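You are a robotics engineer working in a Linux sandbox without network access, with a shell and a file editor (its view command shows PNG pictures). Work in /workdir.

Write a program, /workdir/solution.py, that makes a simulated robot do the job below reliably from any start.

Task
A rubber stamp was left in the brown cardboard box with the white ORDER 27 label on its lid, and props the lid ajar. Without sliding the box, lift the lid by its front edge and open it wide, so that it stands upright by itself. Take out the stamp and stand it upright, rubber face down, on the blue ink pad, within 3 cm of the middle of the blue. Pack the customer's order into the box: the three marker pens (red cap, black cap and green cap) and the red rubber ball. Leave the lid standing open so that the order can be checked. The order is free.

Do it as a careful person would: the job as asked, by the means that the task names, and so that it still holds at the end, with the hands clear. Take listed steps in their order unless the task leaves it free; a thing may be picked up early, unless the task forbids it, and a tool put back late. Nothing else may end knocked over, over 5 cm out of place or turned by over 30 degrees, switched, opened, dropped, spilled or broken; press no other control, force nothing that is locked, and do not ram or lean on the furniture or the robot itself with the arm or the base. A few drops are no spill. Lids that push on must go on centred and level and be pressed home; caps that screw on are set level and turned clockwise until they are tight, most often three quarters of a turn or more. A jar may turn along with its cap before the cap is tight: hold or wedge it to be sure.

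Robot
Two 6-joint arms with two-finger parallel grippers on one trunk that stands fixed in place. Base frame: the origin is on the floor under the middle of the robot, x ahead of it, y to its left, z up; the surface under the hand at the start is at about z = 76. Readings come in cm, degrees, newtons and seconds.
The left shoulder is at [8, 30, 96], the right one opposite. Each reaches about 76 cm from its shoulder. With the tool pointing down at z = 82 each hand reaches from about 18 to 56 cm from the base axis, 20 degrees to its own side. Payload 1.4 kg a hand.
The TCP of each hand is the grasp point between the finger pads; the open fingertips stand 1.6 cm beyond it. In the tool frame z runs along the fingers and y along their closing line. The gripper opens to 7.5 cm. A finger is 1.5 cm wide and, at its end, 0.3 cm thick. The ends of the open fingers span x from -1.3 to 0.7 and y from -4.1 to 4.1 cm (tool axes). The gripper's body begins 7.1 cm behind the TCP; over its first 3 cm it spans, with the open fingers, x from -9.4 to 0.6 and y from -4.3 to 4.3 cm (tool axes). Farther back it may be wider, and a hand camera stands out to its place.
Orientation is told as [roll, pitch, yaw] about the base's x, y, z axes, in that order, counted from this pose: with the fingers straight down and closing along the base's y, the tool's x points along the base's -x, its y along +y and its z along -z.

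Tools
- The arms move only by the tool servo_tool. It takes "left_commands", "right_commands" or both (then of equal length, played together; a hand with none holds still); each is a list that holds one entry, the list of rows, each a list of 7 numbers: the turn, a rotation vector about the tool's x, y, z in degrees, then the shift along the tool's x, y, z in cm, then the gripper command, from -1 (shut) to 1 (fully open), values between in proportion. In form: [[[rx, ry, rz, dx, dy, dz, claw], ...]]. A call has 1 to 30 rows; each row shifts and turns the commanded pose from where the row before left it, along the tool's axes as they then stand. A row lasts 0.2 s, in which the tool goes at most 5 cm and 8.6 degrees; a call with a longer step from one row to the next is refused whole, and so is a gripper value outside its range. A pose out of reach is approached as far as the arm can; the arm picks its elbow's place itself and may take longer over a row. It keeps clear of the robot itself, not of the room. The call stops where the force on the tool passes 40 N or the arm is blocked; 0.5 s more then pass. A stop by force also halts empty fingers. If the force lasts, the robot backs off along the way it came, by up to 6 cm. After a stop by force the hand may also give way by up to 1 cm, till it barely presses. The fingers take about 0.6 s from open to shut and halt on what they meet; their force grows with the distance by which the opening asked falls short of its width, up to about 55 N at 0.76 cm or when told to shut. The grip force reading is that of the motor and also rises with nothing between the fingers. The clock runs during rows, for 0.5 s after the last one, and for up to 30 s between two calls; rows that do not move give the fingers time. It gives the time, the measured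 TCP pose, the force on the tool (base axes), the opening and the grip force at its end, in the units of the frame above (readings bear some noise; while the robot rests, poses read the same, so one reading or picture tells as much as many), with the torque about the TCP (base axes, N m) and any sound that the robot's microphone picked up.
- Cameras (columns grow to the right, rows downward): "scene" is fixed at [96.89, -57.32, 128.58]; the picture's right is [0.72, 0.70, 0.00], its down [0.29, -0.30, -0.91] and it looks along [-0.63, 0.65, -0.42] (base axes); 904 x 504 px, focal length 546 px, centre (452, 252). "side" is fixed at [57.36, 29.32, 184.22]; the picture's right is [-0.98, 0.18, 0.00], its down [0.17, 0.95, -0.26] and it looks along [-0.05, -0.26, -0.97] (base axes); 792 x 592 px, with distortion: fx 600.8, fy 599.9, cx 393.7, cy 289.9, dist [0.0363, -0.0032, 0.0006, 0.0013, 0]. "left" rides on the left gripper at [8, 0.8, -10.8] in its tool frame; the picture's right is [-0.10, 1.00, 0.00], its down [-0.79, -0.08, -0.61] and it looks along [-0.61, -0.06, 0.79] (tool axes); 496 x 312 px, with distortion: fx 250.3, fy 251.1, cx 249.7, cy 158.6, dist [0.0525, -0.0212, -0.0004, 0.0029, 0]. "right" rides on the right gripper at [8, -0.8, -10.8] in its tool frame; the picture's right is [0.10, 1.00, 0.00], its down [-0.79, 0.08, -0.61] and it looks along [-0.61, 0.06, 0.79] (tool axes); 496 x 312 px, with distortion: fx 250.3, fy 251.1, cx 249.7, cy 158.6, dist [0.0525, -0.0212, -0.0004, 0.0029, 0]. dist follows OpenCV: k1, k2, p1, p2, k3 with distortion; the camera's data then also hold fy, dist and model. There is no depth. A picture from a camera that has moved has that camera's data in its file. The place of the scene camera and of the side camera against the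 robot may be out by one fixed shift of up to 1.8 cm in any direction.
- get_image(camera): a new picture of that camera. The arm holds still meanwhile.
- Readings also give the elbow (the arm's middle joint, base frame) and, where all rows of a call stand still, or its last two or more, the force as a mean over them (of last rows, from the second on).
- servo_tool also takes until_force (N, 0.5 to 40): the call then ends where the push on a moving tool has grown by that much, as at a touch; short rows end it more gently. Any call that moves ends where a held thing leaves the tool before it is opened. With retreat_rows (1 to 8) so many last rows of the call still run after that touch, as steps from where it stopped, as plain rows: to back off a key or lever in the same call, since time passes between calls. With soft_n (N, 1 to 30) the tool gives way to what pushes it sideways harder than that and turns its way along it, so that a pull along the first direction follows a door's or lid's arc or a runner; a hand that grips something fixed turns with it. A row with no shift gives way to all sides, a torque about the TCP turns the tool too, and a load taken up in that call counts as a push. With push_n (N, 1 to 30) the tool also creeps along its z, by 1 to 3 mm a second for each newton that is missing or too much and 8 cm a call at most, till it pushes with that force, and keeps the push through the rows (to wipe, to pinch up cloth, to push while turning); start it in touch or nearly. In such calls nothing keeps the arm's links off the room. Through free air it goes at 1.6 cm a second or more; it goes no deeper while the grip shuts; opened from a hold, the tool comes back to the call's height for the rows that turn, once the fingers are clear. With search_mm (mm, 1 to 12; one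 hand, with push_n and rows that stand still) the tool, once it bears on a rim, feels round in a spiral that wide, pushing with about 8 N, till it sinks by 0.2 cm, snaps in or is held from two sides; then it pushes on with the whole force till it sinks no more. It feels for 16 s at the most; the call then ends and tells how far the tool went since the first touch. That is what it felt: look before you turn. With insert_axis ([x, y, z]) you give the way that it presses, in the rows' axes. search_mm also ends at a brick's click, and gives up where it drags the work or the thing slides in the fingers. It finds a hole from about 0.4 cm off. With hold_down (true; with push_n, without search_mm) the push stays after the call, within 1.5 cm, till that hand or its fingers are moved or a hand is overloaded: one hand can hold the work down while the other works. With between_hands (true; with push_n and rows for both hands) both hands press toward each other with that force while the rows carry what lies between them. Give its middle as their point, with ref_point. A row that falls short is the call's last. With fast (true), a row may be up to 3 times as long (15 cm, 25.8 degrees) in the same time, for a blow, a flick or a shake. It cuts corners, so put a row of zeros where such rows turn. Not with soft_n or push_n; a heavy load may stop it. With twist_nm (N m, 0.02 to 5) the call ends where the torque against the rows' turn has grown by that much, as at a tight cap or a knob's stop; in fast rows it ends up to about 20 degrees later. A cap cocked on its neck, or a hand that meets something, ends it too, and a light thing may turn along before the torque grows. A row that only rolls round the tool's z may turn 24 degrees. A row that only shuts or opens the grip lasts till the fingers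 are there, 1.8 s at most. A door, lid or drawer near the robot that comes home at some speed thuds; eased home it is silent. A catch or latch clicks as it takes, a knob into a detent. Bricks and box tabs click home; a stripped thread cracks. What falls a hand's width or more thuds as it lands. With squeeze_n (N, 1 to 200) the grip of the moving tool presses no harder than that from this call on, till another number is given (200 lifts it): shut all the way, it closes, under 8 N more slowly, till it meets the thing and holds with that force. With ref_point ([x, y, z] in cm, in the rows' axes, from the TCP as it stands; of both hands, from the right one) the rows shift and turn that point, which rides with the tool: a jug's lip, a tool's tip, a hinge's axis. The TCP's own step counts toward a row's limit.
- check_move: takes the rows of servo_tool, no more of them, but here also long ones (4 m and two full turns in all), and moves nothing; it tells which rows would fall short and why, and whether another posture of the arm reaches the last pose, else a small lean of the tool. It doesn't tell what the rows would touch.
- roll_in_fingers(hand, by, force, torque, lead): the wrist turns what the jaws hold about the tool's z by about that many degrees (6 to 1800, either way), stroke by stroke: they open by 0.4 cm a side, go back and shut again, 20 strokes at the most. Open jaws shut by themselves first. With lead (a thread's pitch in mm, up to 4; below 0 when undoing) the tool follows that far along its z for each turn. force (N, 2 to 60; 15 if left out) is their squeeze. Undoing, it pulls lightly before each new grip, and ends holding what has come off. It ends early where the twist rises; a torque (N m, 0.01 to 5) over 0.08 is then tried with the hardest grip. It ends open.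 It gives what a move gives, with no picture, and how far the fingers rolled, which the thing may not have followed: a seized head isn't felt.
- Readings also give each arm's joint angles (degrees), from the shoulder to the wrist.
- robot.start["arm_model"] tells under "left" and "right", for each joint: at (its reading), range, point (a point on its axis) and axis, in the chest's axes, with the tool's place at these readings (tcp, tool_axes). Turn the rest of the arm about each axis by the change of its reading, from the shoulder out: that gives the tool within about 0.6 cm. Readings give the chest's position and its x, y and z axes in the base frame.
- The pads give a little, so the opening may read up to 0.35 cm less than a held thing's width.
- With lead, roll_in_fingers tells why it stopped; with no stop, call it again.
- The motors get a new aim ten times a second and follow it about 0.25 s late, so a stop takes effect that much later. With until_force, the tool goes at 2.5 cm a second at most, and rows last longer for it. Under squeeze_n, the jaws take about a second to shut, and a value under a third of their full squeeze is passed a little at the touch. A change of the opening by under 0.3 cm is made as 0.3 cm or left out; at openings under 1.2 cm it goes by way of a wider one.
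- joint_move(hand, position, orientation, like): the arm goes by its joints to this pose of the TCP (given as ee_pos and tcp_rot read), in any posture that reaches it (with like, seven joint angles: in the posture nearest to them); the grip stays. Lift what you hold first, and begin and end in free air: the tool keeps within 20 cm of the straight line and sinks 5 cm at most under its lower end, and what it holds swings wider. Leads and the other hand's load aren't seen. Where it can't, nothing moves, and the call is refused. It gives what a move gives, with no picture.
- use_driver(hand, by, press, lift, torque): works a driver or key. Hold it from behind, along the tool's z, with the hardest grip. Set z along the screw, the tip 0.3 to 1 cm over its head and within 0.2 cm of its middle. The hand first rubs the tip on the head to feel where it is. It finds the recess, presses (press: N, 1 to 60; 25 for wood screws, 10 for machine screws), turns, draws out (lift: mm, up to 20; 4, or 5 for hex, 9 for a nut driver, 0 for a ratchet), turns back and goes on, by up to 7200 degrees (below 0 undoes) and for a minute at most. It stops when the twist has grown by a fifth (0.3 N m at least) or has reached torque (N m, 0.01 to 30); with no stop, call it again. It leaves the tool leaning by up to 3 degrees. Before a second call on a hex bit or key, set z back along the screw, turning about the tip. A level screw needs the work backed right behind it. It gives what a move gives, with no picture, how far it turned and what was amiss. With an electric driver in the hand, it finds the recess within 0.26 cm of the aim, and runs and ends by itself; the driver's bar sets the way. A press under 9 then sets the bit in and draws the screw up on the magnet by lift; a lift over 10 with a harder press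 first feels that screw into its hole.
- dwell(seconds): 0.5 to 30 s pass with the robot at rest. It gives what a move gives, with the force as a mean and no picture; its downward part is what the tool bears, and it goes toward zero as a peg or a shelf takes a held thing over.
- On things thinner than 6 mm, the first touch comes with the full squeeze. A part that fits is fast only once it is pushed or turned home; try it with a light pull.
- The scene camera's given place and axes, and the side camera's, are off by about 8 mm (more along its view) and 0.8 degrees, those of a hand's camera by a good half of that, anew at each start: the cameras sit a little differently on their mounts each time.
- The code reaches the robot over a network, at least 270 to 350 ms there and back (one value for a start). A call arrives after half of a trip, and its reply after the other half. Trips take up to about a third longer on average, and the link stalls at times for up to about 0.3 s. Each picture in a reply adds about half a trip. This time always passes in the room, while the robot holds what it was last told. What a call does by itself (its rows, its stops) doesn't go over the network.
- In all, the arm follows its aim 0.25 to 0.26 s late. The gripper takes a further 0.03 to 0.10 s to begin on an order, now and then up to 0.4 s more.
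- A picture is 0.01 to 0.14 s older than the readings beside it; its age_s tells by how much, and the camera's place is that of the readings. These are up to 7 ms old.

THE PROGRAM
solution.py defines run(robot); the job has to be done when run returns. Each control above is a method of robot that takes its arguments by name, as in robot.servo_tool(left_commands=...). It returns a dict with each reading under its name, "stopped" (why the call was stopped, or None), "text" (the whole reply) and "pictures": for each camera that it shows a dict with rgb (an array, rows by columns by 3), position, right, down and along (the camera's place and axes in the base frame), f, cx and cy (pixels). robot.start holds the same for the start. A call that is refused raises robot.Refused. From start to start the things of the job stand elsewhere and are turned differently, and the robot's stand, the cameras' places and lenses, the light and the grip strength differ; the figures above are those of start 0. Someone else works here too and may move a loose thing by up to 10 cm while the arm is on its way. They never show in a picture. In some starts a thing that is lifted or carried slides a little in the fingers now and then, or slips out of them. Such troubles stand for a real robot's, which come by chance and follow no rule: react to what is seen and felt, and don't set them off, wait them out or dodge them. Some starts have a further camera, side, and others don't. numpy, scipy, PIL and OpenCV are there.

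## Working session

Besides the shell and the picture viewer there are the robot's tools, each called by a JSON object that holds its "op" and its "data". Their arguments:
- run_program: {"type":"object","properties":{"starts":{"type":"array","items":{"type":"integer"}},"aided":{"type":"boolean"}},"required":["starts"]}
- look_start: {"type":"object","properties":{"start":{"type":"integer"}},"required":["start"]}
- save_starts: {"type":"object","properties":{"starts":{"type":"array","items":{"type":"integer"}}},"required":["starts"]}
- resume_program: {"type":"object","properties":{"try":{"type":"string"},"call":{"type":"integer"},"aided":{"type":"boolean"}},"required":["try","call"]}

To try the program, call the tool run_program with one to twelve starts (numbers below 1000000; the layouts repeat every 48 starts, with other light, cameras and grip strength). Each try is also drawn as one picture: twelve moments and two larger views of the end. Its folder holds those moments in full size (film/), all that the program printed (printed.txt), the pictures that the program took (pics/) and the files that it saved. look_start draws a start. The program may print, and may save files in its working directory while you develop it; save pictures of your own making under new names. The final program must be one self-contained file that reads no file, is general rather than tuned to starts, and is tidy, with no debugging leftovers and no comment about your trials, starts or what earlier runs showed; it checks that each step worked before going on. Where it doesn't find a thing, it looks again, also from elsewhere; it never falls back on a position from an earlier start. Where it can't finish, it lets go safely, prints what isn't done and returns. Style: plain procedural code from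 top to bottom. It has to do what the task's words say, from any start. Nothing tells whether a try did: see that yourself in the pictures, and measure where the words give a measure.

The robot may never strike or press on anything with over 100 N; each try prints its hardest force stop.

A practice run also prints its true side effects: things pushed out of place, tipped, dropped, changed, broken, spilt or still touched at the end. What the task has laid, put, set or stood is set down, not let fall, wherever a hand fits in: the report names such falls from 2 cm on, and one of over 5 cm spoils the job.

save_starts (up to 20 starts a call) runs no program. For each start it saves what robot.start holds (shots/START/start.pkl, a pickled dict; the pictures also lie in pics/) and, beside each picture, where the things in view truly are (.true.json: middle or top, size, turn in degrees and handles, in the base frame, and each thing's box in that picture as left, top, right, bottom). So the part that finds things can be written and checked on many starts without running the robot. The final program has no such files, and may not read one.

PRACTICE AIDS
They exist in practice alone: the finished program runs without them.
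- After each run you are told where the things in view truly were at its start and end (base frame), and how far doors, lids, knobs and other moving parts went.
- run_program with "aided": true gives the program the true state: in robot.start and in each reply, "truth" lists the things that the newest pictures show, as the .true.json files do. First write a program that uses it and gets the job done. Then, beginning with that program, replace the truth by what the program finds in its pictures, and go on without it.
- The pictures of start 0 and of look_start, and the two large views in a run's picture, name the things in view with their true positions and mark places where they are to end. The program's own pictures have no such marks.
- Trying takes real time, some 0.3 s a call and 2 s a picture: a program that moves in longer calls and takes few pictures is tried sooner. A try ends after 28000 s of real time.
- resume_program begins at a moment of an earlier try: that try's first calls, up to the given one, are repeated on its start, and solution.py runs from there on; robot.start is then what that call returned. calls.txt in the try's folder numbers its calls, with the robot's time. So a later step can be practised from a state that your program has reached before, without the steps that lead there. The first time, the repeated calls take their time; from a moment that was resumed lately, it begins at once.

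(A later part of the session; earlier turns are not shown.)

{"op": "run_program", "data": {"starts": [113,120,121,124,125,127,128,129,130,131], "aided": true}}

```text
start 113: the program ran to its end; ended at 597 s after 222 calls; force stops 0; side effects: none; picture: runs/020_start113/film.png
truly, at the start (base frame, cm): box lid middle [60.3, -10.0, 82.3], turned to 7.7 degrees (shut 0.0, open 98.0); ink pad top [47.7, 45.5, 77.4], turned -161.0 degrees; marker pen middle [42.0, 12.0, 76.9], turned 0.0 degrees; marker pen middle [52.0, 14.0, 76.9], turned -115.0 degrees; marker pen middle [46.0, -30.0, 76.9], turned 0.0 degrees; rubber ball middle [43.4, 20.8, 78.2], turned 179.0 degrees; ink pad middle [48.9, 42.1, 76.8], turned -161.0 degrees; lid right flap middle [62.8, 25.9, 76.1], turned to 0.0 degrees (shut 73.0, open 0.0); lid right flap middle [63.3, 25.4, 76.3], turned to 0.0 degrees (shut 73.0, open 0.0); lid right back tab middle [63.1, 40.7, 76.1], turned to 0.0 degrees (shut 88.0, open 0.0); lid right back tab middle [63.4, 40.2, 76.3], turned to 0.0 degrees (shut 88.0, open 0.0); order box middle [59.9, -10.0, 78.9], turned 0.0 degrees; lid right corner tab middle [62.7, 12.3, 76.1], turned to 0.0 degrees (shut 85.0, open 0.0); lid right corner tab middle [63.3, 11.8, 76.3], turned to 0.0 degrees (shut 85.0, open 0.0); box lid middle [46.9, -64.4, 93.6], turned to -0.0 degrees (shut 0.0, open 98.0); takeaway box middle [46.6, -64.4, 91.8], turned 177.0 degrees
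truly, at the end (base frame, cm): box lid middle [77.5, -10.0, 87.6], turned to 95.7 degrees (shut 0.0, open 98.0); rubber stamp middle [47.5, 45.6, 81.3], turned 3.0 degrees; ink pad top [47.7, 45.5, 77.4], turned -161.0 degrees; marker pen middle [57.1, -11.5, 77.1], turned 0.0 degrees; order box tray top [60.0, -10.0, 76.2], turned 0.0 degrees; marker pen middle [56.7, -7.3, 77.1], turned 179.0 degrees; marker pen middle [57.5, -15.0, 77.1], turned 3.0 degrees; rubber ball middle [58.6, -3.8, 78.4], turned -164.0 degrees; ink pad middle [48.9, 42.1, 76.8], turned -161.0 degrees; box lid middle [46.9, -64.4, 93.6], turned to -0.0 degrees (shut 0.0, open 98.0); box lid middle [47.1, -65.3, 100.1], turned to -0.0 degrees (shut 0.0, open 98.0); takeaway box middle [46.6, -64.4, 91.8], turned 177.0 degrees; takeaway box middle [46.7, -65.3, 98.2], turned 176.0 degrees; takeaway box middle [46.3, -63.4, 111.1], turned 176.0 degrees; box lid middle [47.0, -65.3, 87.2], turned to -0.0 degrees (shut 0.0, open 98.0); box lid middle [46.6, -63.4, 112.9], turned to -0.0 degrees (shut 0.0, open 98.0)
truly, parts that move: box lid turns from 0 (shut) to 98 (open) degrees: 7.7 at the start, 7.7 to 96 on the way, 95.7 at the end; lid right flap turns from 73 (shut) to 0 (open) degrees: 0 at the start, 0 to 0 on the way, 0 at the end; lid right flap turns from 73 (shut) to 0 (open) degrees: 0 at the start, 0 to 0 on the way, 0 at the end; lid right back tab turns from 88 (shut) to 0 (open) degrees: 0 at the start, 0 to 0 on the way, 0 at the end; lid right back tab turns from 88 (shut) to 0 (open) degrees: 0 at the start, 0 to 0 on the way, 0 at the end; lid right corner tab turns from 85 (shut) to 0 (open) degrees: 0 at the start, 0 to 0 on the way, 0 at the end; lid right corner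 tab turns from 85 (shut) to 0 (open) degrees: 0 at the start, 0 to 0 on the way, 0 at the end; box lid turns from 0 (shut) to 98 (open) degrees: -0 at the start, -0 to -0 on the way, -0 at the end
The lid stands open, the stamp is on the pad and the order is packed.

start 120: the program ran to its end; ended at 712 s after 270 calls; force stops 0; side effects: none; picture: runs/020_start120/film.png
truly, at the start (base frame, cm): box lid middle [65.3, -15.0, 82.3], turned to 7.7 degrees (shut 0.0, open 98.0); ink pad top [59.2, 26.0, 77.4], turned 78.0 degrees; marker pen middle [47.0, 7.0, 76.9], turned 0.0 degrees; marker pen middle [57.0, 9.0, 76.9], turned -115.0 degrees; marker pen middle [51.0, -35.0, 76.9], turned 0.0 degrees; rubber ball middle [41.0, 14.5, 78.2], turned -167.0 degrees; ink pad middle [55.7, 26.8, 76.8], turned 78.0 degrees; order box middle [64.9, -15.0, 78.9], turned 0.0 degrees; lid right back tab middle [68.1, 35.7, 76.1], turned to 0.0 degrees (shut 88.0, open 0.0); lid right back tab middle [68.4, 35.2, 76.3], turned to 0.0 degrees (shut 88.0, open 0.0); lid right flap middle [67.8, 20.9, 76.1], turned to 0.0 degrees (shut 73.0, open 0.0); lid right flap middle [68.3, 20.4, 76.3], turned to 0.0 degrees (shut 73.0, open 0.0); tray right flap middle [69.0, 51.0, 76.3], turned to -0.0 degrees (shut 90.0, open 0.0); tray right flap middle [68.8, 51.5, 76.1], turned to 0.0 degrees (shut 90.0, open 0.0); lid right corner tab middle [67.7, 7.3, 76.1], turned to 0.0 degrees (shut 85.0, open 0.0); lid right corner tab middle [68.3, 6.8, 76.3], turned to 0.0 degrees (shut 85.0, open 0.0)
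truly, at the end (base frame, cm): box lid middle [81.0, -14.9, 88.3], turned to 88.5 degrees (shut 0.0, open 98.0); rubber stamp middle [59.2, 25.9, 81.3], turned -104.0 degrees; ink pad top [59.2, 26.0, 77.4], turned 78.0 degrees; marker pen middle [62.3, -19.7, 77.1], turned -2.0 degrees; order box tray top [65.0, -15.1, 76.2], turned 1.0 degrees; marker pen middle [63.7, -16.0, 77.1], turned 177.0 degrees; marker pen middle [62.9, -12.9, 77.1], turned -4.0 degrees; rubber ball middle [62.6, -8.2, 78.4], turned -154.0 degrees; ink pad middle [55.7, 26.8, 76.8], turned 78.0 degrees; order box middle [65.0, -15.1, 78.9], turned 1.0 degrees; box lid middle [51.9, -69.4, 93.6], turned to -0.0 degrees (shut 0.0, open 98.0); box lid middle [52.1, -70.3, 100.1], turned to -0.0 degrees (shut 0.0, open 98.0)
truly, parts that move: box lid turns from 0 (shut) to 98 (open) degrees: 7.7 at the start, 7.7 to 93.9 on the way, 88.5 at the end; lid right back tab turns from 88 (shut) to 0 (open) degrees: 0 at the start, 0 to 0 on the way, 0 at the end; lid right back tab turns from 88 (shut) to 0 (open) degrees: 0 at the start, 0 to 0 on the way, 0 at the end; lid right flap turns from 73 (shut) to 0 (open) degrees: 0 at the start, 0 to 0 on the way, 0 at the end; lid right flap turns from 73 (shut) to 0 (open) degrees: 0 at the start, 0 to 0 on the way, 0 at the end; tray right flap turns from 90 (shut) to 0 (open) degrees: -0 at the start, -0 to -0 on the way, -0 at the end; tray right flap turns from 90 (shut) to 0 (open) degrees: 0 at the start, 0 to 0 on the way, 0 at the end; lid right corner tab turns from 85 (shut) to 0 (open) degrees: 0 at the start, 0 to 0 on the way, 0 at the end
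The lid stands open, the stamp is on the pad and the order is packed.

start 121: the program ran to its end; ended at 515 s after 206 calls; force stops 0; side effects: none; picture: runs/020_start121/film.png
truly, at the start (base frame, cm): box lid middle [55.3, -10.0, 82.3], turned to 7.7 degrees (shut 0.0, open 98.0); ink pad top [39.1, 35.8, 77.4], turned 132.0 degrees; marker pen middle [37.0, 12.0, 76.9], turned 0.0 degrees; marker pen middle [47.0, 14.0, 76.9], turned -115.0 degrees; marker pen middle [41.0, -30.0, 76.9], turned 0.0 degrees; rubber ball middle [34.2, 20.0, 78.2], turned 179.0 degrees; ink pad middle [36.4, 33.4, 76.8], turned 132.0 degrees; lid right flap middle [57.8, 25.9, 76.1], turned to 0.0 degrees (shut 73.0, open 0.0); lid right flap middle [58.3, 25.4, 76.3], turned to 0.0 degrees (shut 73.0, open 0.0); lid right back tab middle [58.4, 40.2, 76.3], turned to 0.0 degrees (shut 88.0, open 0.0); lid right back tab middle [58.1, 40.7, 76.1], turned to 0.0 degrees (shut 88.0, open 0.0); order box middle [54.9, -10.0, 78.9], turned 0.0 degrees; lid right corner tab middle [57.7, 12.3, 76.1], turned to 0.0 degrees (shut 85.0, open 0.0); lid right corner tab middle [58.3, 11.8, 76.3], turned to 0.0 degrees (shut 85.0, open 0.0); tray right flap middle [59.0, 56.0, 76.3], turned to -0.0 degrees (shut 90.0, open 0.0); box lid middle [41.9, -64.4, 93.6], turned to -0.0 degrees (shut 0.0, open 98.0)
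truly, at the end (base frame, cm): box lid middle [72.5, -10.0, 87.6], turned to 95.9 degrees (shut 0.0, open 98.0); rubber stamp middle [38.9, 35.6, 81.3], turned -48.0 degrees; ink pad top [39.1, 35.8, 77.4], turned 132.0 degrees; marker pen middle [53.6, -14.6, 77.1], turned -2.0 degrees; order box tray top [54.9, -10.0, 76.2], turned 0.0 degrees; marker pen middle [54.4, -7.6, 77.1], turned -179.0 degrees; marker pen middle [54.3, -11.3, 77.1], turned -1.0 degrees; rubber ball middle [49.6, -3.6, 78.4], turned 156.0 degrees; ink pad middle [36.4, 33.4, 76.8], turned 132.0 degrees; box lid middle [41.9, -64.4, 93.6], turned to -0.0 degrees (shut 0.0, open 98.0); box lid middle [42.1, -65.3, 100.1], turned to -0.0 degrees (shut 0.0, open 98.0); box lid middle [42.0, -65.3, 87.2], turned to -0.0 degrees (shut 0.0, open 98.0); order box middle [54.9, -10.0, 78.9], turned 0.0 degrees; box lid middle [41.8, -65.8, 106.5], turned to -0.0 degrees (shut 0.0, open 98.0); box lid middle [41.6, -63.4, 112.9], turned to -0.0 degrees (shut 0.0, open 98.0); lid right back tab middle [58.1, 40.7, 76.1], turned to 0.0 degrees (shut 88.0, open 0.0)
truly, parts that move: box lid turns from 0 (shut) to 98 (open) degrees: 7.7 at the start, 7.7 to 96.3 on the way, 95.9 at the end; lid right flap turns from 73 (shut) to 0 (open) degrees: 0 at the start, 0 to 0 on the way, 0 at the end; lid right flap turns from 73 (shut) to 0 (open) degrees: 0 at the start, 0 to 0 on the way, 0 at the end; lid right back tab turns from 88 (shut) to 0 (open) degrees: 0 at the start, 0 to 0 on the way, 0 at the end; lid right back tab turns from 88 (shut) to 0 (open) degrees: 0 at the start, 0 to 0 on the way, 0 at the end; lid right corner tab turns from 85 (shut) to 0 (open) degrees: 0 at the start, 0 to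 0 on the way, 0 at the end; lid right corner tab turns from 85 (shut) to 0 (open) degrees: 0 at the start, 0 to 0 on the way, 0 at the end; tray right flap turns from 90 (shut) to 0 (open) degrees: -0 at the start, -0 to -0 on the way, -0 at the end
The lid stands open, the stamp is on the pad and the order is packed.

start 124: the program ran to its end; ended at 1171 s after 466 calls; force stops 1, the hardest at 43 N; side effects: order box was pushed out of place; picture: runs/020_start124/film.png
truly, at the start (base frame, cm): box lid middle [42.6, -49.7, 82.3], turned to 7.7 degrees (shut 0.0, open 98.0); ink pad top [64.2, -7.8, 77.4], turned 17.0 degrees; marker pen middle [45.3, -21.2, 76.9], turned -45.0 degrees; marker pen middle [53.7, -26.9, 76.9], turned -160.0 degrees; marker pen middle [18.4, -53.7, 76.9], turned -45.0 degrees; rubber ball middle [44.6, -12.1, 78.2], turned 77.0 degrees; order box middle [42.4, -49.5, 78.9], turned -45.0 degrees; takeaway box middle [-5.6, -78.5, 91.8], turned 132.0 degrees; box lid middle [-5.3, -78.7, 93.6], turned to -0.0 degrees (shut 0.0, open 98.0); box lid middle [-5.9, -79.4, 87.2], turned to -0.0 degrees (shut 0.0, open 98.0); box lid middle [-5.2, -79.1, 80.8], turned to -0.0 degrees (shut 0.0, open 98.0); takeaway box middle [-6.1, -79.2, 85.3], turned 133.0 degrees; takeaway box middle [-6.1, -79.2, 98.2], turned 131.0 degrees; box lid middle [-5.9, -79.5, 100.1], turned to -0.0 degrees (shut 0.0, open 98.0); takeaway box middle [-6.6, -79.4, 104.6], turned 132.0 degrees; takeaway box middle [-5.1, -77.5, 111.1], turned 131.0 degrees
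truly, at the end (base frame, cm): box lid middle [52.6, -62.5, 87.6], turned to 95.7 degrees (shut 0.0, open 98.0); rubber stamp middle [64.3, -8.2, 81.3], turned -157.0 degrees; ink pad top [64.3, -7.8, 77.4], turned 17.0 degrees; marker pen middle [44.4, -47.6, 77.0], turned -51.0 degrees; order box tray top [48.4, -45.5, 76.2], turned -76.0 degrees; marker pen middle [57.0, -40.1, 77.0], turned 104.0 degrees; marker pen middle [48.2, -47.1, 77.0], turned -68.0 degrees; rubber ball middle [51.7, -36.2, 78.4], turned -100.0 degrees; order box middle [48.4, -45.5, 78.9], turned -76.0 degrees; lid right corner tab middle [59.6, -33.7, 76.3], turned to 0.1 degrees (shut 85.0, open 0.0); lid right corner tab middle [60.0, -34.9, 76.1], turned to 0.0 degrees (shut 85.0, open 0.0); lid right flap middle [69.0, -24.0, 76.3], turned to 0.0 degrees (shut 73.0, open 0.0); lid right flap middle [69.9, -25.6, 76.1], turned to 0.0 degrees (shut 73.0, open 0.0)
truly, parts that move: box lid turns from 0 (shut) to 98 (open) degrees: 7.7 at the start, 7.7 to 7.7 on the way, 7.7 at the end; box lid turns from 0 (shut) to 98 (open) degrees: -0 at the start, -0 to -0 on the way, -0 at the end; box lid turns from 0 (shut) to 98 (open) degrees: -0 at the start, -0 to -0 on the way, -0 at the end; box lid turns from 0 (shut) to 98 (open) degrees: -0 at the start, -0 to -0 on the way, -0 at the end; box lid turns from 0 (shut) to 98 (open) degrees: -0 at the start, -0 to -0 on the way, -0 at the end; box lid turns from 0 (shut) to 98 (open) degrees: 7.7 at the start, 7.7 to 98 on the way, 95.7 at the end; lid right corner tab turns from 85 (shut) to 0 (open) degrees: 0 at the start, -0.1 to 0.5 on the way, 0.1 at the end; lid right flap turns from 73 (shut) to 0 (open) degrees: 0 at the start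, 0 to 0 on the way, 0 at the end
Setback: a move was stopped: fell short
Setback: a move was stopped: fell short
Setback: a move was stopped: fell short
Setback: a move was stopped: stopped in row 6 (right hand): the arm was blocked (hand on something outside); the commanded pose is now the measured one
Setback: the fingers have missed the ball
Setback: the fingers have missed the ball
Setback: the fingers have missed the red pen
Setback: a move was stopped: fell short
The lid stands open, the stamp is on the pad and the order is packed.

start 125: the program ran to its end; ended at 627 s after 240 calls; force stops 0; side effects: none; picture: runs/020_start125/film.png
truly, at the start (base frame, cm): box lid middle [55.3, -10.0, 82.3], turned to 7.7 degrees (shut 0.0, open 98.0); ink pad top [48.1, 35.6, 77.4], turned 95.0 degrees; marker pen middle [37.0, 12.0, 76.9], turned 0.0 degrees; marker pen middle [47.0, 14.0, 76.9], turned -115.0 degrees; marker pen middle [41.0, -30.0, 76.9], turned 0.0 degrees; rubber ball middle [32.1, 30.5, 78.2], turned 175.0 degrees; ink pad middle [44.5, 35.3, 76.8], turned 95.0 degrees; lid right flap middle [57.8, 25.9, 76.1], turned to 0.0 degrees (shut 73.0, open 0.0); lid right flap middle [58.3, 25.4, 76.3], turned to 0.0 degrees (shut 73.0, open 0.0); lid right back tab middle [58.4, 40.2, 76.3], turned to 0.0 degrees (shut 88.0, open 0.0); lid right back tab middle [58.1, 40.7, 76.1], turned to 0.0 degrees (shut 88.0, open 0.0); order box middle [54.9, -10.0, 78.9], turned 0.0 degrees; lid right corner tab middle [57.7, 12.3, 76.1], turned to 0.0 degrees (shut 85.0, open 0.0); lid right corner tab middle [58.3, 11.8, 76.3], turned to 0.0 degrees (shut 85.0, open 0.0); box lid middle [41.9, -64.4, 93.6], turned to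 -0.0 degrees (shut 0.0, open 98.0); tray right flap middle [59.0, 56.0, 76.3], turned to -0.0 degrees (shut 90.0, open 0.0)
truly, at the end (base frame, cm): box lid middle [72.4, -10.0, 87.7], turned to 95.1 degrees (shut 0.0, open 98.0); rubber stamp middle [48.0, 35.1, 81.3], turned -82.0 degrees; ink pad top [48.1, 35.6, 77.4], turned 95.0 degrees; marker pen middle [52.9, -14.8, 77.1], turned 2.0 degrees; order box tray top [55.0, -10.0, 76.2], turned 0.0 degrees; marker pen middle [52.3, -10.9, 77.1], turned 178.0 degrees; marker pen middle [58.7, -8.1, 77.1], turned 3.0 degrees; rubber ball middle [50.7, -4.6, 78.4], turned -168.0 degrees; ink pad middle [44.5, 35.3, 76.8], turned 95.0 degrees; box lid middle [41.9, -64.4, 93.6], turned to -0.0 degrees (shut 0.0, open 98.0); box lid middle [42.1, -65.3, 100.1], turned to -0.0 degrees (shut 0.0, open 98.0); takeaway box middle [41.6, -64.4, 91.8], turned 177.0 degrees; takeaway box middle [41.7, -65.3, 98.2], turned 176.0 degrees; takeaway box middle [41.3, -63.4, 111.1], turned 176.0 degrees; box lid middle [42.0, -65.3, 87.2], turned to -0.0 degrees (shut 0.0, open 98.0); takeaway box middle [41.5, -65.8, 104.6], turned 177.0 degrees
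truly, parts that move: box lid turns from 0 (shut) to 98 (open) degrees: 7.7 at the start, 7.7 to 7.7 on the way, 7.7 at the end; lid right flap turns from 73 (shut) to 0 (open) degrees: 0 at the start, 0 to 0 on the way, 0 at the end; lid right flap turns from 73 (shut) to 0 (open) degrees: 0 at the start, 0 to 0 on the way, 0 at the end; lid right back tab turns from 88 (shut) to 0 (open) degrees: 0 at the start, 0 to 0 on the way, 0 at the end; lid right back tab turns from 88 (shut) to 0 (open) degrees: 0 at the start, 0 to 0 on the way, 0 at the end; lid right corner tab turns from 85 (shut) to 0 (open) degrees: 0 at the start, 0 to 0 on the way, 0 at the end; lid right corner tab turns from 85 (shut) to 0 (open) degrees: 0 at the start, 0 to 0 on the way, 0 at the end; box lid turns from 0 (shut) to 98 (open) degrees: -0 at the start, -0 to -0 on the way, -0 at the end
The lid stands open, the stamp is on the pad and the order is packed.

start 127: the program ran to its end; ended at 773 s after 290 calls; force stops 0; side effects: none; picture: runs/020_start127/film.png
truly, at the start (base frame, cm): box lid middle [65.3, -10.0, 82.3], turned to 7.7 degrees (shut 0.0, open 98.0); ink pad top [60.5, 37.4, 77.4], turned 85.0 degrees; marker pen middle [47.0, 12.0, 76.9], turned 0.0 degrees; marker pen middle [57.0, 14.0, 76.9], turned -115.0 degrees; marker pen middle [51.0, -30.0, 76.9], turned 0.0 degrees; rubber ball middle [43.6, 35.1, 78.2], turned -6.0 degrees; ink pad middle [56.9, 37.7, 76.8], turned 85.0 degrees; lid right flap middle [67.8, 25.9, 76.1], turned to 0.0 degrees (shut 73.0, open 0.0); lid right flap middle [68.3, 25.4, 76.3], turned to 0.0 degrees (shut 73.0, open 0.0); order box middle [64.9, -10.0, 78.9], turned 0.0 degrees; lid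 right back tab middle [68.1, 40.7, 76.1], turned to 0.0 degrees (shut 88.0, open 0.0); lid right back tab middle [68.4, 40.2, 76.3], turned to 0.0 degrees (shut 88.0, open 0.0); lid right corner tab middle [67.7, 12.3, 76.1], turned to 0.0 degrees (shut 85.0, open 0.0); lid right corner tab middle [68.3, 11.8, 76.3], turned to 0.0 degrees (shut 85.0, open 0.0); box lid middle [51.9, -64.4, 93.6], turned to -0.0 degrees (shut 0.0, open 98.0); box lid middle [52.0, -65.3, 87.2], turned to -0.0 degrees (shut 0.0, open 98.0)
truly, at the end (base frame, cm): box lid middle [82.7, -10.0, 87.5], turned to 97.1 degrees (shut 0.0, open 98.0); rubber stamp middle [61.0, 36.9, 81.3], turned -97.0 degrees; ink pad top [60.5, 37.4, 77.4], turned 85.0 degrees; marker pen middle [65.7, -11.0, 77.2], turned -1.0 degrees; order box tray top [65.0, -10.0, 76.2], turned 0.0 degrees; marker pen middle [63.2, -7.3, 77.1], turned 180.0 degrees; marker pen middle [62.6, -14.7, 77.1], turned -2.0 degrees; rubber ball middle [66.1, -2.9, 78.4], turned -45.0 degrees; ink pad middle [56.9, 37.7, 76.8], turned 85.0 degrees; box lid middle [51.9, -64.4, 93.6], turned to -0.0 degrees (shut 0.0, open 98.0); box lid middle [52.1, -65.3, 100.1], turned to -0.0 degrees (shut 0.0, open 98.0); box lid middle [52.0, -65.3, 87.2], turned to -0.0 degrees (shut 0.0, open 98.0); box lid middle [51.6, -63.4, 112.9], turned to -0.0 degrees (shut 0.0, open 98.0); box lid middle [52.2, -64.6, 80.8], turned to -0.0 degrees (shut 0.0, open 98.0); takeaway box middle [51.4, -62.7, 117.5], turned 177.0 degrees; box lid middle [51.8, -62.7, 119.4], turned to -0.0 degrees (shut 0.0, open 98.0)
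truly, parts that move: box lid turns from 0 (shut) to 98 (open) degrees: 7.7 at the start, 7.7 to 97.6 on the way, 97.1 at the end; lid right flap turns from 73 (shut) to 0 (open) degrees: 0 at the start, 0 to 0 on the way, 0 at the end; lid right flap turns from 73 (shut) to 0 (open) degrees: 0 at the start, 0 to 0 on the way, 0 at the end; lid right back tab turns from 88 (shut) to 0 (open) degrees: 0 at the start, 0 to 0 on the way, 0 at the end; lid right back tab turns from 88 (shut) to 0 (open) degrees: 0 at the start, 0 to 0 on the way, 0 at the end; lid right corner tab turns from 85 (shut) to 0 (open) degrees: 0 at the start, 0 to 0 on the way, 0 at the end; lid right corner tab turns from 85 (shut) to 0 (open) degrees: 0 at the start, 0 to 0 on the way, 0 at the end; box lid turns from 0 (shut) to 98 (open) degrees: -0 at the start, -0 to -0 on the way, -0 at the end
The lid stands open, the stamp is on the pad and the order is packed.

start 128: the program ran to its end; ended at 588 s after 216 calls; force stops 0; side effects: none; picture: runs/020_start128/film.png
truly, at the start (base frame, cm): box lid middle [60.3, -5.0, 82.3], turned to 7.7 degrees (shut 0.0, open 98.0); ink pad top [45.2, 50.6, 77.4], turned -174.0 degrees; marker pen middle [42.0, 17.0, 76.9], turned 0.0 degrees; marker pen middle [52.0, 19.0, 76.9], turned -115.0 degrees; marker pen middle [46.0, -25.0, 76.9], turned 0.0 degrees; rubber ball middle [34.9, 39.4, 78.2], turned -100.0 degrees; ink pad middle [45.6, 47.0, 76.8], turned -174.0 degrees; lid right flap middle [62.8, 30.9, 76.1], turned to 0.0 degrees (shut 73.0, open 0.0); lid right flap middle [63.3, 30.4, 76.3], turned to 0.0 degrees (shut 73.0, open 0.0); lid right corner tab middle [62.7, 17.3, 76.1], turned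 to 0.0 degrees (shut 85.0, open 0.0); lid right corner tab middle [63.3, 16.8, 76.3], turned to 0.0 degrees (shut 85.0, open 0.0); box lid middle [46.9, -59.4, 93.6], turned to -0.0 degrees (shut 0.0, open 98.0); lid right back tab middle [63.4, 45.2, 76.3], turned to 0.0 degrees (shut 88.0, open 0.0); box lid middle [47.0, -60.3, 87.2], turned to -0.0 degrees (shut 0.0, open 98.0); lid right back tab middle [63.1, 45.7, 76.1], turned to 0.0 degrees (shut 88.0, open 0.0); box lid middle [47.2, -59.6, 80.8], turned to -0.0 degrees (shut 0.0, open 98.0)
truly, at the end (base frame, cm): box lid middle [77.1, -5.0, 87.8], turned to 93.6 degrees (shut 0.0, open 98.0); rubber stamp middle [45.2, 50.6, 81.3], turned 6.0 degrees; ink pad top [45.2, 50.6, 77.4], turned -174.0 degrees; marker pen middle [57.7, -6.1, 77.1], turned -3.0 degrees; order box tray top [60.0, -5.0, 76.2], turned 0.0 degrees; marker pen middle [58.1, -9.4, 77.1], turned -180.0 degrees; marker pen middle [57.9, -2.7, 77.1], turned -4.0 degrees; rubber ball middle [57.7, 1.2, 78.4], turned -133.0 degrees; ink pad middle [45.6, 47.0, 76.8], turned -174.0 degrees; box lid middle [46.9, -59.4, 93.6], turned to -0.0 degrees (shut 0.0, open 98.0); box lid middle [47.1, -60.3, 100.1], turned to -0.0 degrees (shut 0.0, open 98.0); takeaway box middle [46.6, -59.4, 91.8], turned 177.0 degrees; takeaway box middle [46.7, -60.3, 98.2], turned 176.0 degrees; takeaway box middle [46.3, -58.4, 111.1], turned 176.0 degrees; box lid middle [47.0, -60.3, 87.2], turned to -0.0 degrees (shut 0.0, open 98.0); box lid middle [46.8, -60.8, 106.5], turned to -0.0 degrees (shut 0.0, open 98.0)
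truly, parts that move: box lid turns from 0 (shut) to 98 (open) degrees: 7.7 at the start, 7.7 to 7.7 on the way, 7.7 at the end; lid right flap turns from 73 (shut) to 0 (open) degrees: 0 at the start, 0 to 0 on the way, 0 at the end; lid right flap turns from 73 (shut) to 0 (open) degrees: 0 at the start, 0 to 0 on the way, 0 at the end; lid right corner tab turns from 85 (shut) to 0 (open) degrees: 0 at the start, 0 to 0 on the way, 0 at the end; lid right corner tab turns from 85 (shut) to 0 (open) degrees: 0 at the start, 0 to 0 on the way, 0 at the end; box lid turns from 0 (shut) to 98 (open) degrees: -0 at the start, -0 to -0 on the way, -0 at the end; lid right back tab turns from 88 (shut) to 0 (open) degrees: 0 at the start, 0 to 0 on the way, 0 at the end; box lid turns from 0 (shut) to 98 (open) degrees: -0 at the start, -0 to -0 on the way, -0 at the end
The lid stands open, the stamp is on the pad and the order is packed.

start 129: the program ran to its end; ended at 605 s after 224 calls; force stops 0; side effects: none; picture: runs/020_start129/film.png
truly, at the start (base frame, cm): box lid middle [65.3, -5.0, 82.3], turned to 7.7 degrees (shut 0.0, open 98.0); ink pad top [59.0, 45.3, 77.4], turned 131.0 degrees; marker pen middle [47.0, 17.0, 76.9], turned 0.0 degrees; marker pen middle [57.0, 19.0, 76.9], turned -115.0 degrees; marker pen middle [51.0, -25.0, 76.9], turned 0.0 degrees; rubber ball middle [42.6, 32.4, 78.2], turned 173.0 degrees; ink pad middle [56.3, 42.9, 76.8], turned 131.0 degrees; lid right flap middle [67.8, 30.9, 76.1], turned to 0.0 degrees (shut 73.0, open 0.0); lid right flap middle [68.3, 30.4, 76.3], turned to 0.0 degrees (shut 73.0, open 0.0); box lid middle [51.9, -59.4, 93.6], turned to -0.0 degrees (shut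 0.0, open 98.0); box lid middle [52.0, -60.3, 87.2], turned to -0.0 degrees (shut 0.0, open 98.0); box lid middle [52.2, -59.6, 80.8], turned to -0.0 degrees (shut 0.0, open 98.0); lid right corner tab middle [67.7, 17.3, 76.1], turned to 0.0 degrees (shut 85.0, open 0.0); lid right corner tab middle [68.3, 16.8, 76.3], turned to 0.0 degrees (shut 85.0, open 0.0); takeaway box middle [51.7, -60.3, 98.2], turned 176.0 degrees; box lid middle [52.1, -60.3, 100.1], turned to -0.0 degrees (shut 0.0, open 98.0)
truly, at the end (base frame, cm): box lid middle [81.9, -4.9, 88.0], turned to 92.2 degrees (shut 0.0, open 98.0); rubber stamp middle [59.3, 45.3, 81.3], turned -47.0 degrees; ink pad top [59.0, 45.3, 77.4], turned 131.0 degrees; marker pen middle [63.0, -6.4, 77.1], turned -2.0 degrees; order box tray top [65.1, -5.0, 76.2], turned 0.0 degrees; marker pen middle [63.2, -9.8, 77.1], turned -179.0 degrees; marker pen middle [63.1, -3.1, 77.1], turned 2.0 degrees; rubber ball middle [60.7, 1.6, 78.4], turned 133.0 degrees; box lid middle [51.9, -59.4, 93.6], turned to -0.0 degrees (shut 0.0, open 98.0); box lid middle [52.1, -60.3, 100.1], turned to -0.0 degrees (shut 0.0, open 98.0); takeaway box middle [51.6, -59.4, 91.8], turned 177.0 degrees; takeaway box middle [51.7, -60.3, 98.2], turned 176.0 degrees; ink pad middle [56.3, 42.9, 76.8], turned 131.0 degrees; box lid middle [52.0, -60.3, 87.2], turned to -0.0 degrees (shut 0.0, open 98.0); takeaway box middle [51.3, -58.4, 111.1], turned 176.0 degrees; box lid middle [51.8, -60.8, 106.5], turned to -0.0 degrees (shut 0.0, open 98.0)
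truly, parts that move: box lid turns from 0 (shut) to 98 (open) degrees: 7.7 at the start, 7.7 to 7.7 on the way, 7.7 at the end; lid right flap turns from 73 (shut) to 0 (open) degrees: 0 at the start, 0 to 0 on the way, 0 at the end; lid right flap turns from 73 (shut) to 0 (open) degrees: 0 at the start, 0 to 0 on the way, 0 at the end; box lid turns from 0 (shut) to 98 (open) degrees: -0 at the start, -0 to -0 on the way, -0 at the end; box lid turns from 0 (shut) to 98 (open) degrees: -0 at the start, -0 to -0 on the way, -0 at the end; box lid turns from 0 (shut) to 98 (open) degrees: -0 at the start, -0 to -0 on the way, -0 at the end; lid right corner tab turns from 85 (shut) to 0 (open) degrees: 0 at the start, 0 to 0 on the way, 0 at the end; lid right corner tab turns from 85 (shut) to 0 (open) degrees: 0 at the start, 0 to 0 on the way, 0 at the end
The lid stands open, the stamp is on the pad and the order is packed.

start 130: the program ran to its end; ended at 586 s after 226 calls; force stops 0; side effects: none; picture: runs/020_start130/film.png
truly, at the start (base frame, cm): box lid middle [60.3, -15.0, 82.3], turned to 7.7 degrees (shut 0.0, open 98.0); ink pad top [47.9, 31.2, 77.4], turned 121.0 degrees; marker pen middle [42.0, 7.0, 76.9], turned 0.0 degrees; marker pen middle [52.0, 9.0, 76.9], turned -115.0 degrees; marker pen middle [46.0, -35.0, 76.9], turned 0.0 degrees; rubber ball middle [38.9, 14.9, 78.2], turned -30.0 degrees; ink pad middle [44.8, 29.3, 76.8], turned 121.0 degrees; order box middle [59.9, -15.0, 78.9], turned 0.0 degrees; lid right back tab middle [63.1, 35.7, 76.1], turned to 0.0 degrees (shut 88.0, open 0.0); lid right back tab middle [63.4, 35.2, 76.3], turned to 0.0 degrees (shut 88.0, open 0.0); lid right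 flap middle [62.8, 20.9, 76.1], turned to 0.0 degrees (shut 73.0, open 0.0); lid right flap middle [63.3, 20.4, 76.3], turned to 0.0 degrees (shut 73.0, open 0.0); lid right corner tab middle [62.7, 7.3, 76.1], turned to 0.0 degrees (shut 85.0, open 0.0); tray right flap middle [64.0, 51.0, 76.3], turned to -0.0 degrees (shut 90.0, open 0.0); tray right flap middle [63.8, 51.5, 76.1], turned to 0.0 degrees (shut 90.0, open 0.0); lid right corner tab middle [63.3, 6.8, 76.3], turned to 0.0 degrees (shut 85.0, open 0.0)
truly, at the end (base frame, cm): box lid middle [77.6, -15.0, 87.6], turned to 96.6 degrees (shut 0.0, open 98.0); rubber stamp middle [47.6, 30.9, 81.3], turned -62.0 degrees; ink pad top [47.9, 31.2, 77.4], turned 121.0 degrees; marker pen middle [58.8, -19.6, 77.1], turned -1.0 degrees; order box tray top [59.9, -15.0, 76.2], turned 0.0 degrees; marker pen middle [59.7, -16.8, 77.2], turned 179.0 degrees; marker pen middle [60.7, -12.8, 77.1], turned -1.0 degrees; rubber ball middle [55.3, -8.7, 78.4], turned 1.0 degrees; ink pad middle [44.8, 29.3, 76.8], turned 121.0 degrees; order box middle [59.9, -15.0, 78.9], turned 0.0 degrees; box lid middle [46.9, -69.4, 93.6], turned to -0.0 degrees (shut 0.0, open 98.0); box lid middle [47.1, -70.3, 100.1], turned to -0.0 degrees (shut 0.0, open 98.0); lid right back tab middle [63.1, 35.7, 76.1], turned to 0.0 degrees (shut 88.0, open 0.0); lid right back tab middle [63.4, 35.2, 76.3], turned to 0.0 degrees (shut 88.0, open 0.0); box lid middle [46.6, -68.4, 112.9], turned to -0.0 degrees (shut 0.0, open 98.0); box lid middle [47.0, -70.3, 87.2], turned to -0.0 degrees (shut 0.0, open 98.0)
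truly, parts that move: box lid turns from 0 (shut) to 98 (open) degrees: 7.7 at the start, 7.7 to 97.3 on the way, 96.6 at the end; lid right back tab turns from 88 (shut) to 0 (open) degrees: 0 at the start, 0 to 0 on the way, 0 at the end; lid right back tab turns from 88 (shut) to 0 (open) degrees: 0 at the start, 0 to 0 on the way, 0 at the end; lid right flap turns from 73 (shut) to 0 (open) degrees: 0 at the start, 0 to 0 on the way, 0 at the end; lid right flap turns from 73 (shut) to 0 (open) degrees: 0 at the start, 0 to 0 on the way, 0 at the end; lid right corner tab turns from 85 (shut) to 0 (open) degrees: 0 at the start, 0 to 0 on the way, 0 at the end; tray right flap turns from 90 (shut) to 0 (open) degrees: -0 at the start, -0 to -0 on the way, -0 at the end; tray right flap turns from 90 (shut) to 0 (open) degrees: 0 at the start, 0 to 0 on the way, 0 at the end
Setback: a move was stopped: stopped in row 30 (right hand): the held thing left the tool; the commanded pose is now the measured one
The lid stands open, the stamp is on the pad and the order is packed.

start 131: the program ran to its end; ended at 576 s after 230 calls; force stops 0; side effects: none; picture: runs/020_start131/film.png
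truly, at the start (base frame, cm): box lid middle [55.3, -10.0, 82.3], turned to 7.7 degrees (shut 0.0, open 98.0); ink pad top [45.8, 40.5, 77.4], turned -167.0 degrees; marker pen middle [37.0, 12.0, 76.9], turned 0.0 degrees; marker pen middle [47.0, 14.0, 76.9], turned -115.0 degrees; marker pen middle [41.0, -30.0, 76.9], turned 0.0 degrees; rubber ball middle [30.6, 28.4, 78.2], turned 162.0 degrees; ink pad middle [46.6, 37.0, 76.8], turned -167.0 degrees; lid right flap middle [57.8, 25.9, 76.1], turned to 0.0 degrees (shut 73.0, open 0.0); lid right flap middle [58.3, 25.4, 76.3], turned to 0.0 degrees (shut 73.0, open 0.0); lid right back tab middle [58.4, 40.2, 76.3], turned to 0.0 degrees (shut 88.0, open 0.0); order box middle [54.9, -10.0, 78.9], turned 0.0 degrees; lid right corner tab middle [57.7, 12.3, 76.1], turned to 0.0 degrees (shut 85.0, open 0.0); lid right corner tab middle [58.3, 11.8, 76.3], turned to 0.0 degrees (shut 85.0, open 0.0); tray right flap middle [59.0, 56.0, 76.3], turned to -0.0 degrees (shut 90.0, open 0.0); tray right flap middle [58.8, 56.5, 76.1], turned to 0.0 degrees (shut 90.0, open 0.0); box lid middle [41.9, -64.4, 93.6], turned to -0.0 degrees (shut 0.0, open 98.0)
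truly, at the end (base frame, cm): box lid middle [72.3, -10.0, 87.7], turned to 94.9 degrees (shut 0.0, open 98.0); rubber stamp middle [46.2, 40.5, 81.3], turned 8.0 degrees; ink pad top [45.8, 40.5, 77.4], turned -167.0 degrees; marker pen middle [51.3, -11.4, 77.1], turned 0.0 degrees; order box tray top [55.0, -10.0, 76.2], turned 0.0 degrees; marker pen middle [52.5, -7.2, 77.1], turned 175.0 degrees; marker pen middle [52.9, -15.3, 77.1], turned 0.0 degrees; rubber ball middle [58.5, -4.4, 78.4], turned 149.0 degrees; ink pad middle [46.6, 37.0, 76.8], turned -167.0 degrees; box lid middle [41.9, -64.4, 93.6], turned to -0.0 degrees (shut 0.0, open 98.0); box lid middle [42.1, -65.3, 100.1], turned to -0.0 degrees (shut 0.0, open 98.0); box lid middle [42.0, -65.3, 87.2], turned to -0.0 degrees (shut 0.0, open 98.0); box lid middle [41.6, -63.4, 112.9], turned to -0.0 degrees (shut 0.0, open 98.0); box lid middle [41.8, -65.8, 106.5], turned to -0.0 degrees (shut 0.0, open 98.0); order box middle [54.9, -10.0, 78.9], turned 0.0 degrees; lid right back tab middle [58.1, 40.7, 76.1], turned to 0.0 degrees (shut 88.0, open 0.0)
truly, parts that move: box lid turns from 0 (shut) to 98 (open) degrees: 7.7 at the start, 7.7 to 95.3 on the way, 94.9 at the end; lid right flap turns from 73 (shut) to 0 (open) degrees: 0 at the start, 0 to 0 on the way, 0 at the end; lid right flap turns from 73 (shut) to 0 (open) degrees: 0 at the start, 0 to 0 on the way, 0 at the end; lid right back tab turns from 88 (shut) to 0 (open) degrees: 0 at the start, 0 to 0 on the way, 0 at the end; lid right corner tab turns from 85 (shut) to 0 (open) degrees: 0 at the start, 0 to 0 on the way, 0 at the end; lid right corner tab turns from 85 (shut) to 0 (open) degrees: 0 at the start, 0 to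 0 on the way, 0 at the end; tray right flap turns from 90 (shut) to 0 (open) degrees: -0 at the start, -0 to -0 on the way, -0 at the end; tray right flap turns from 90 (shut) to 0 (open) degrees: 0 at the start, 0 to 0 on the way, 0 at the end
The lid stands open, the stamp is on the pad and the order is packed.
```

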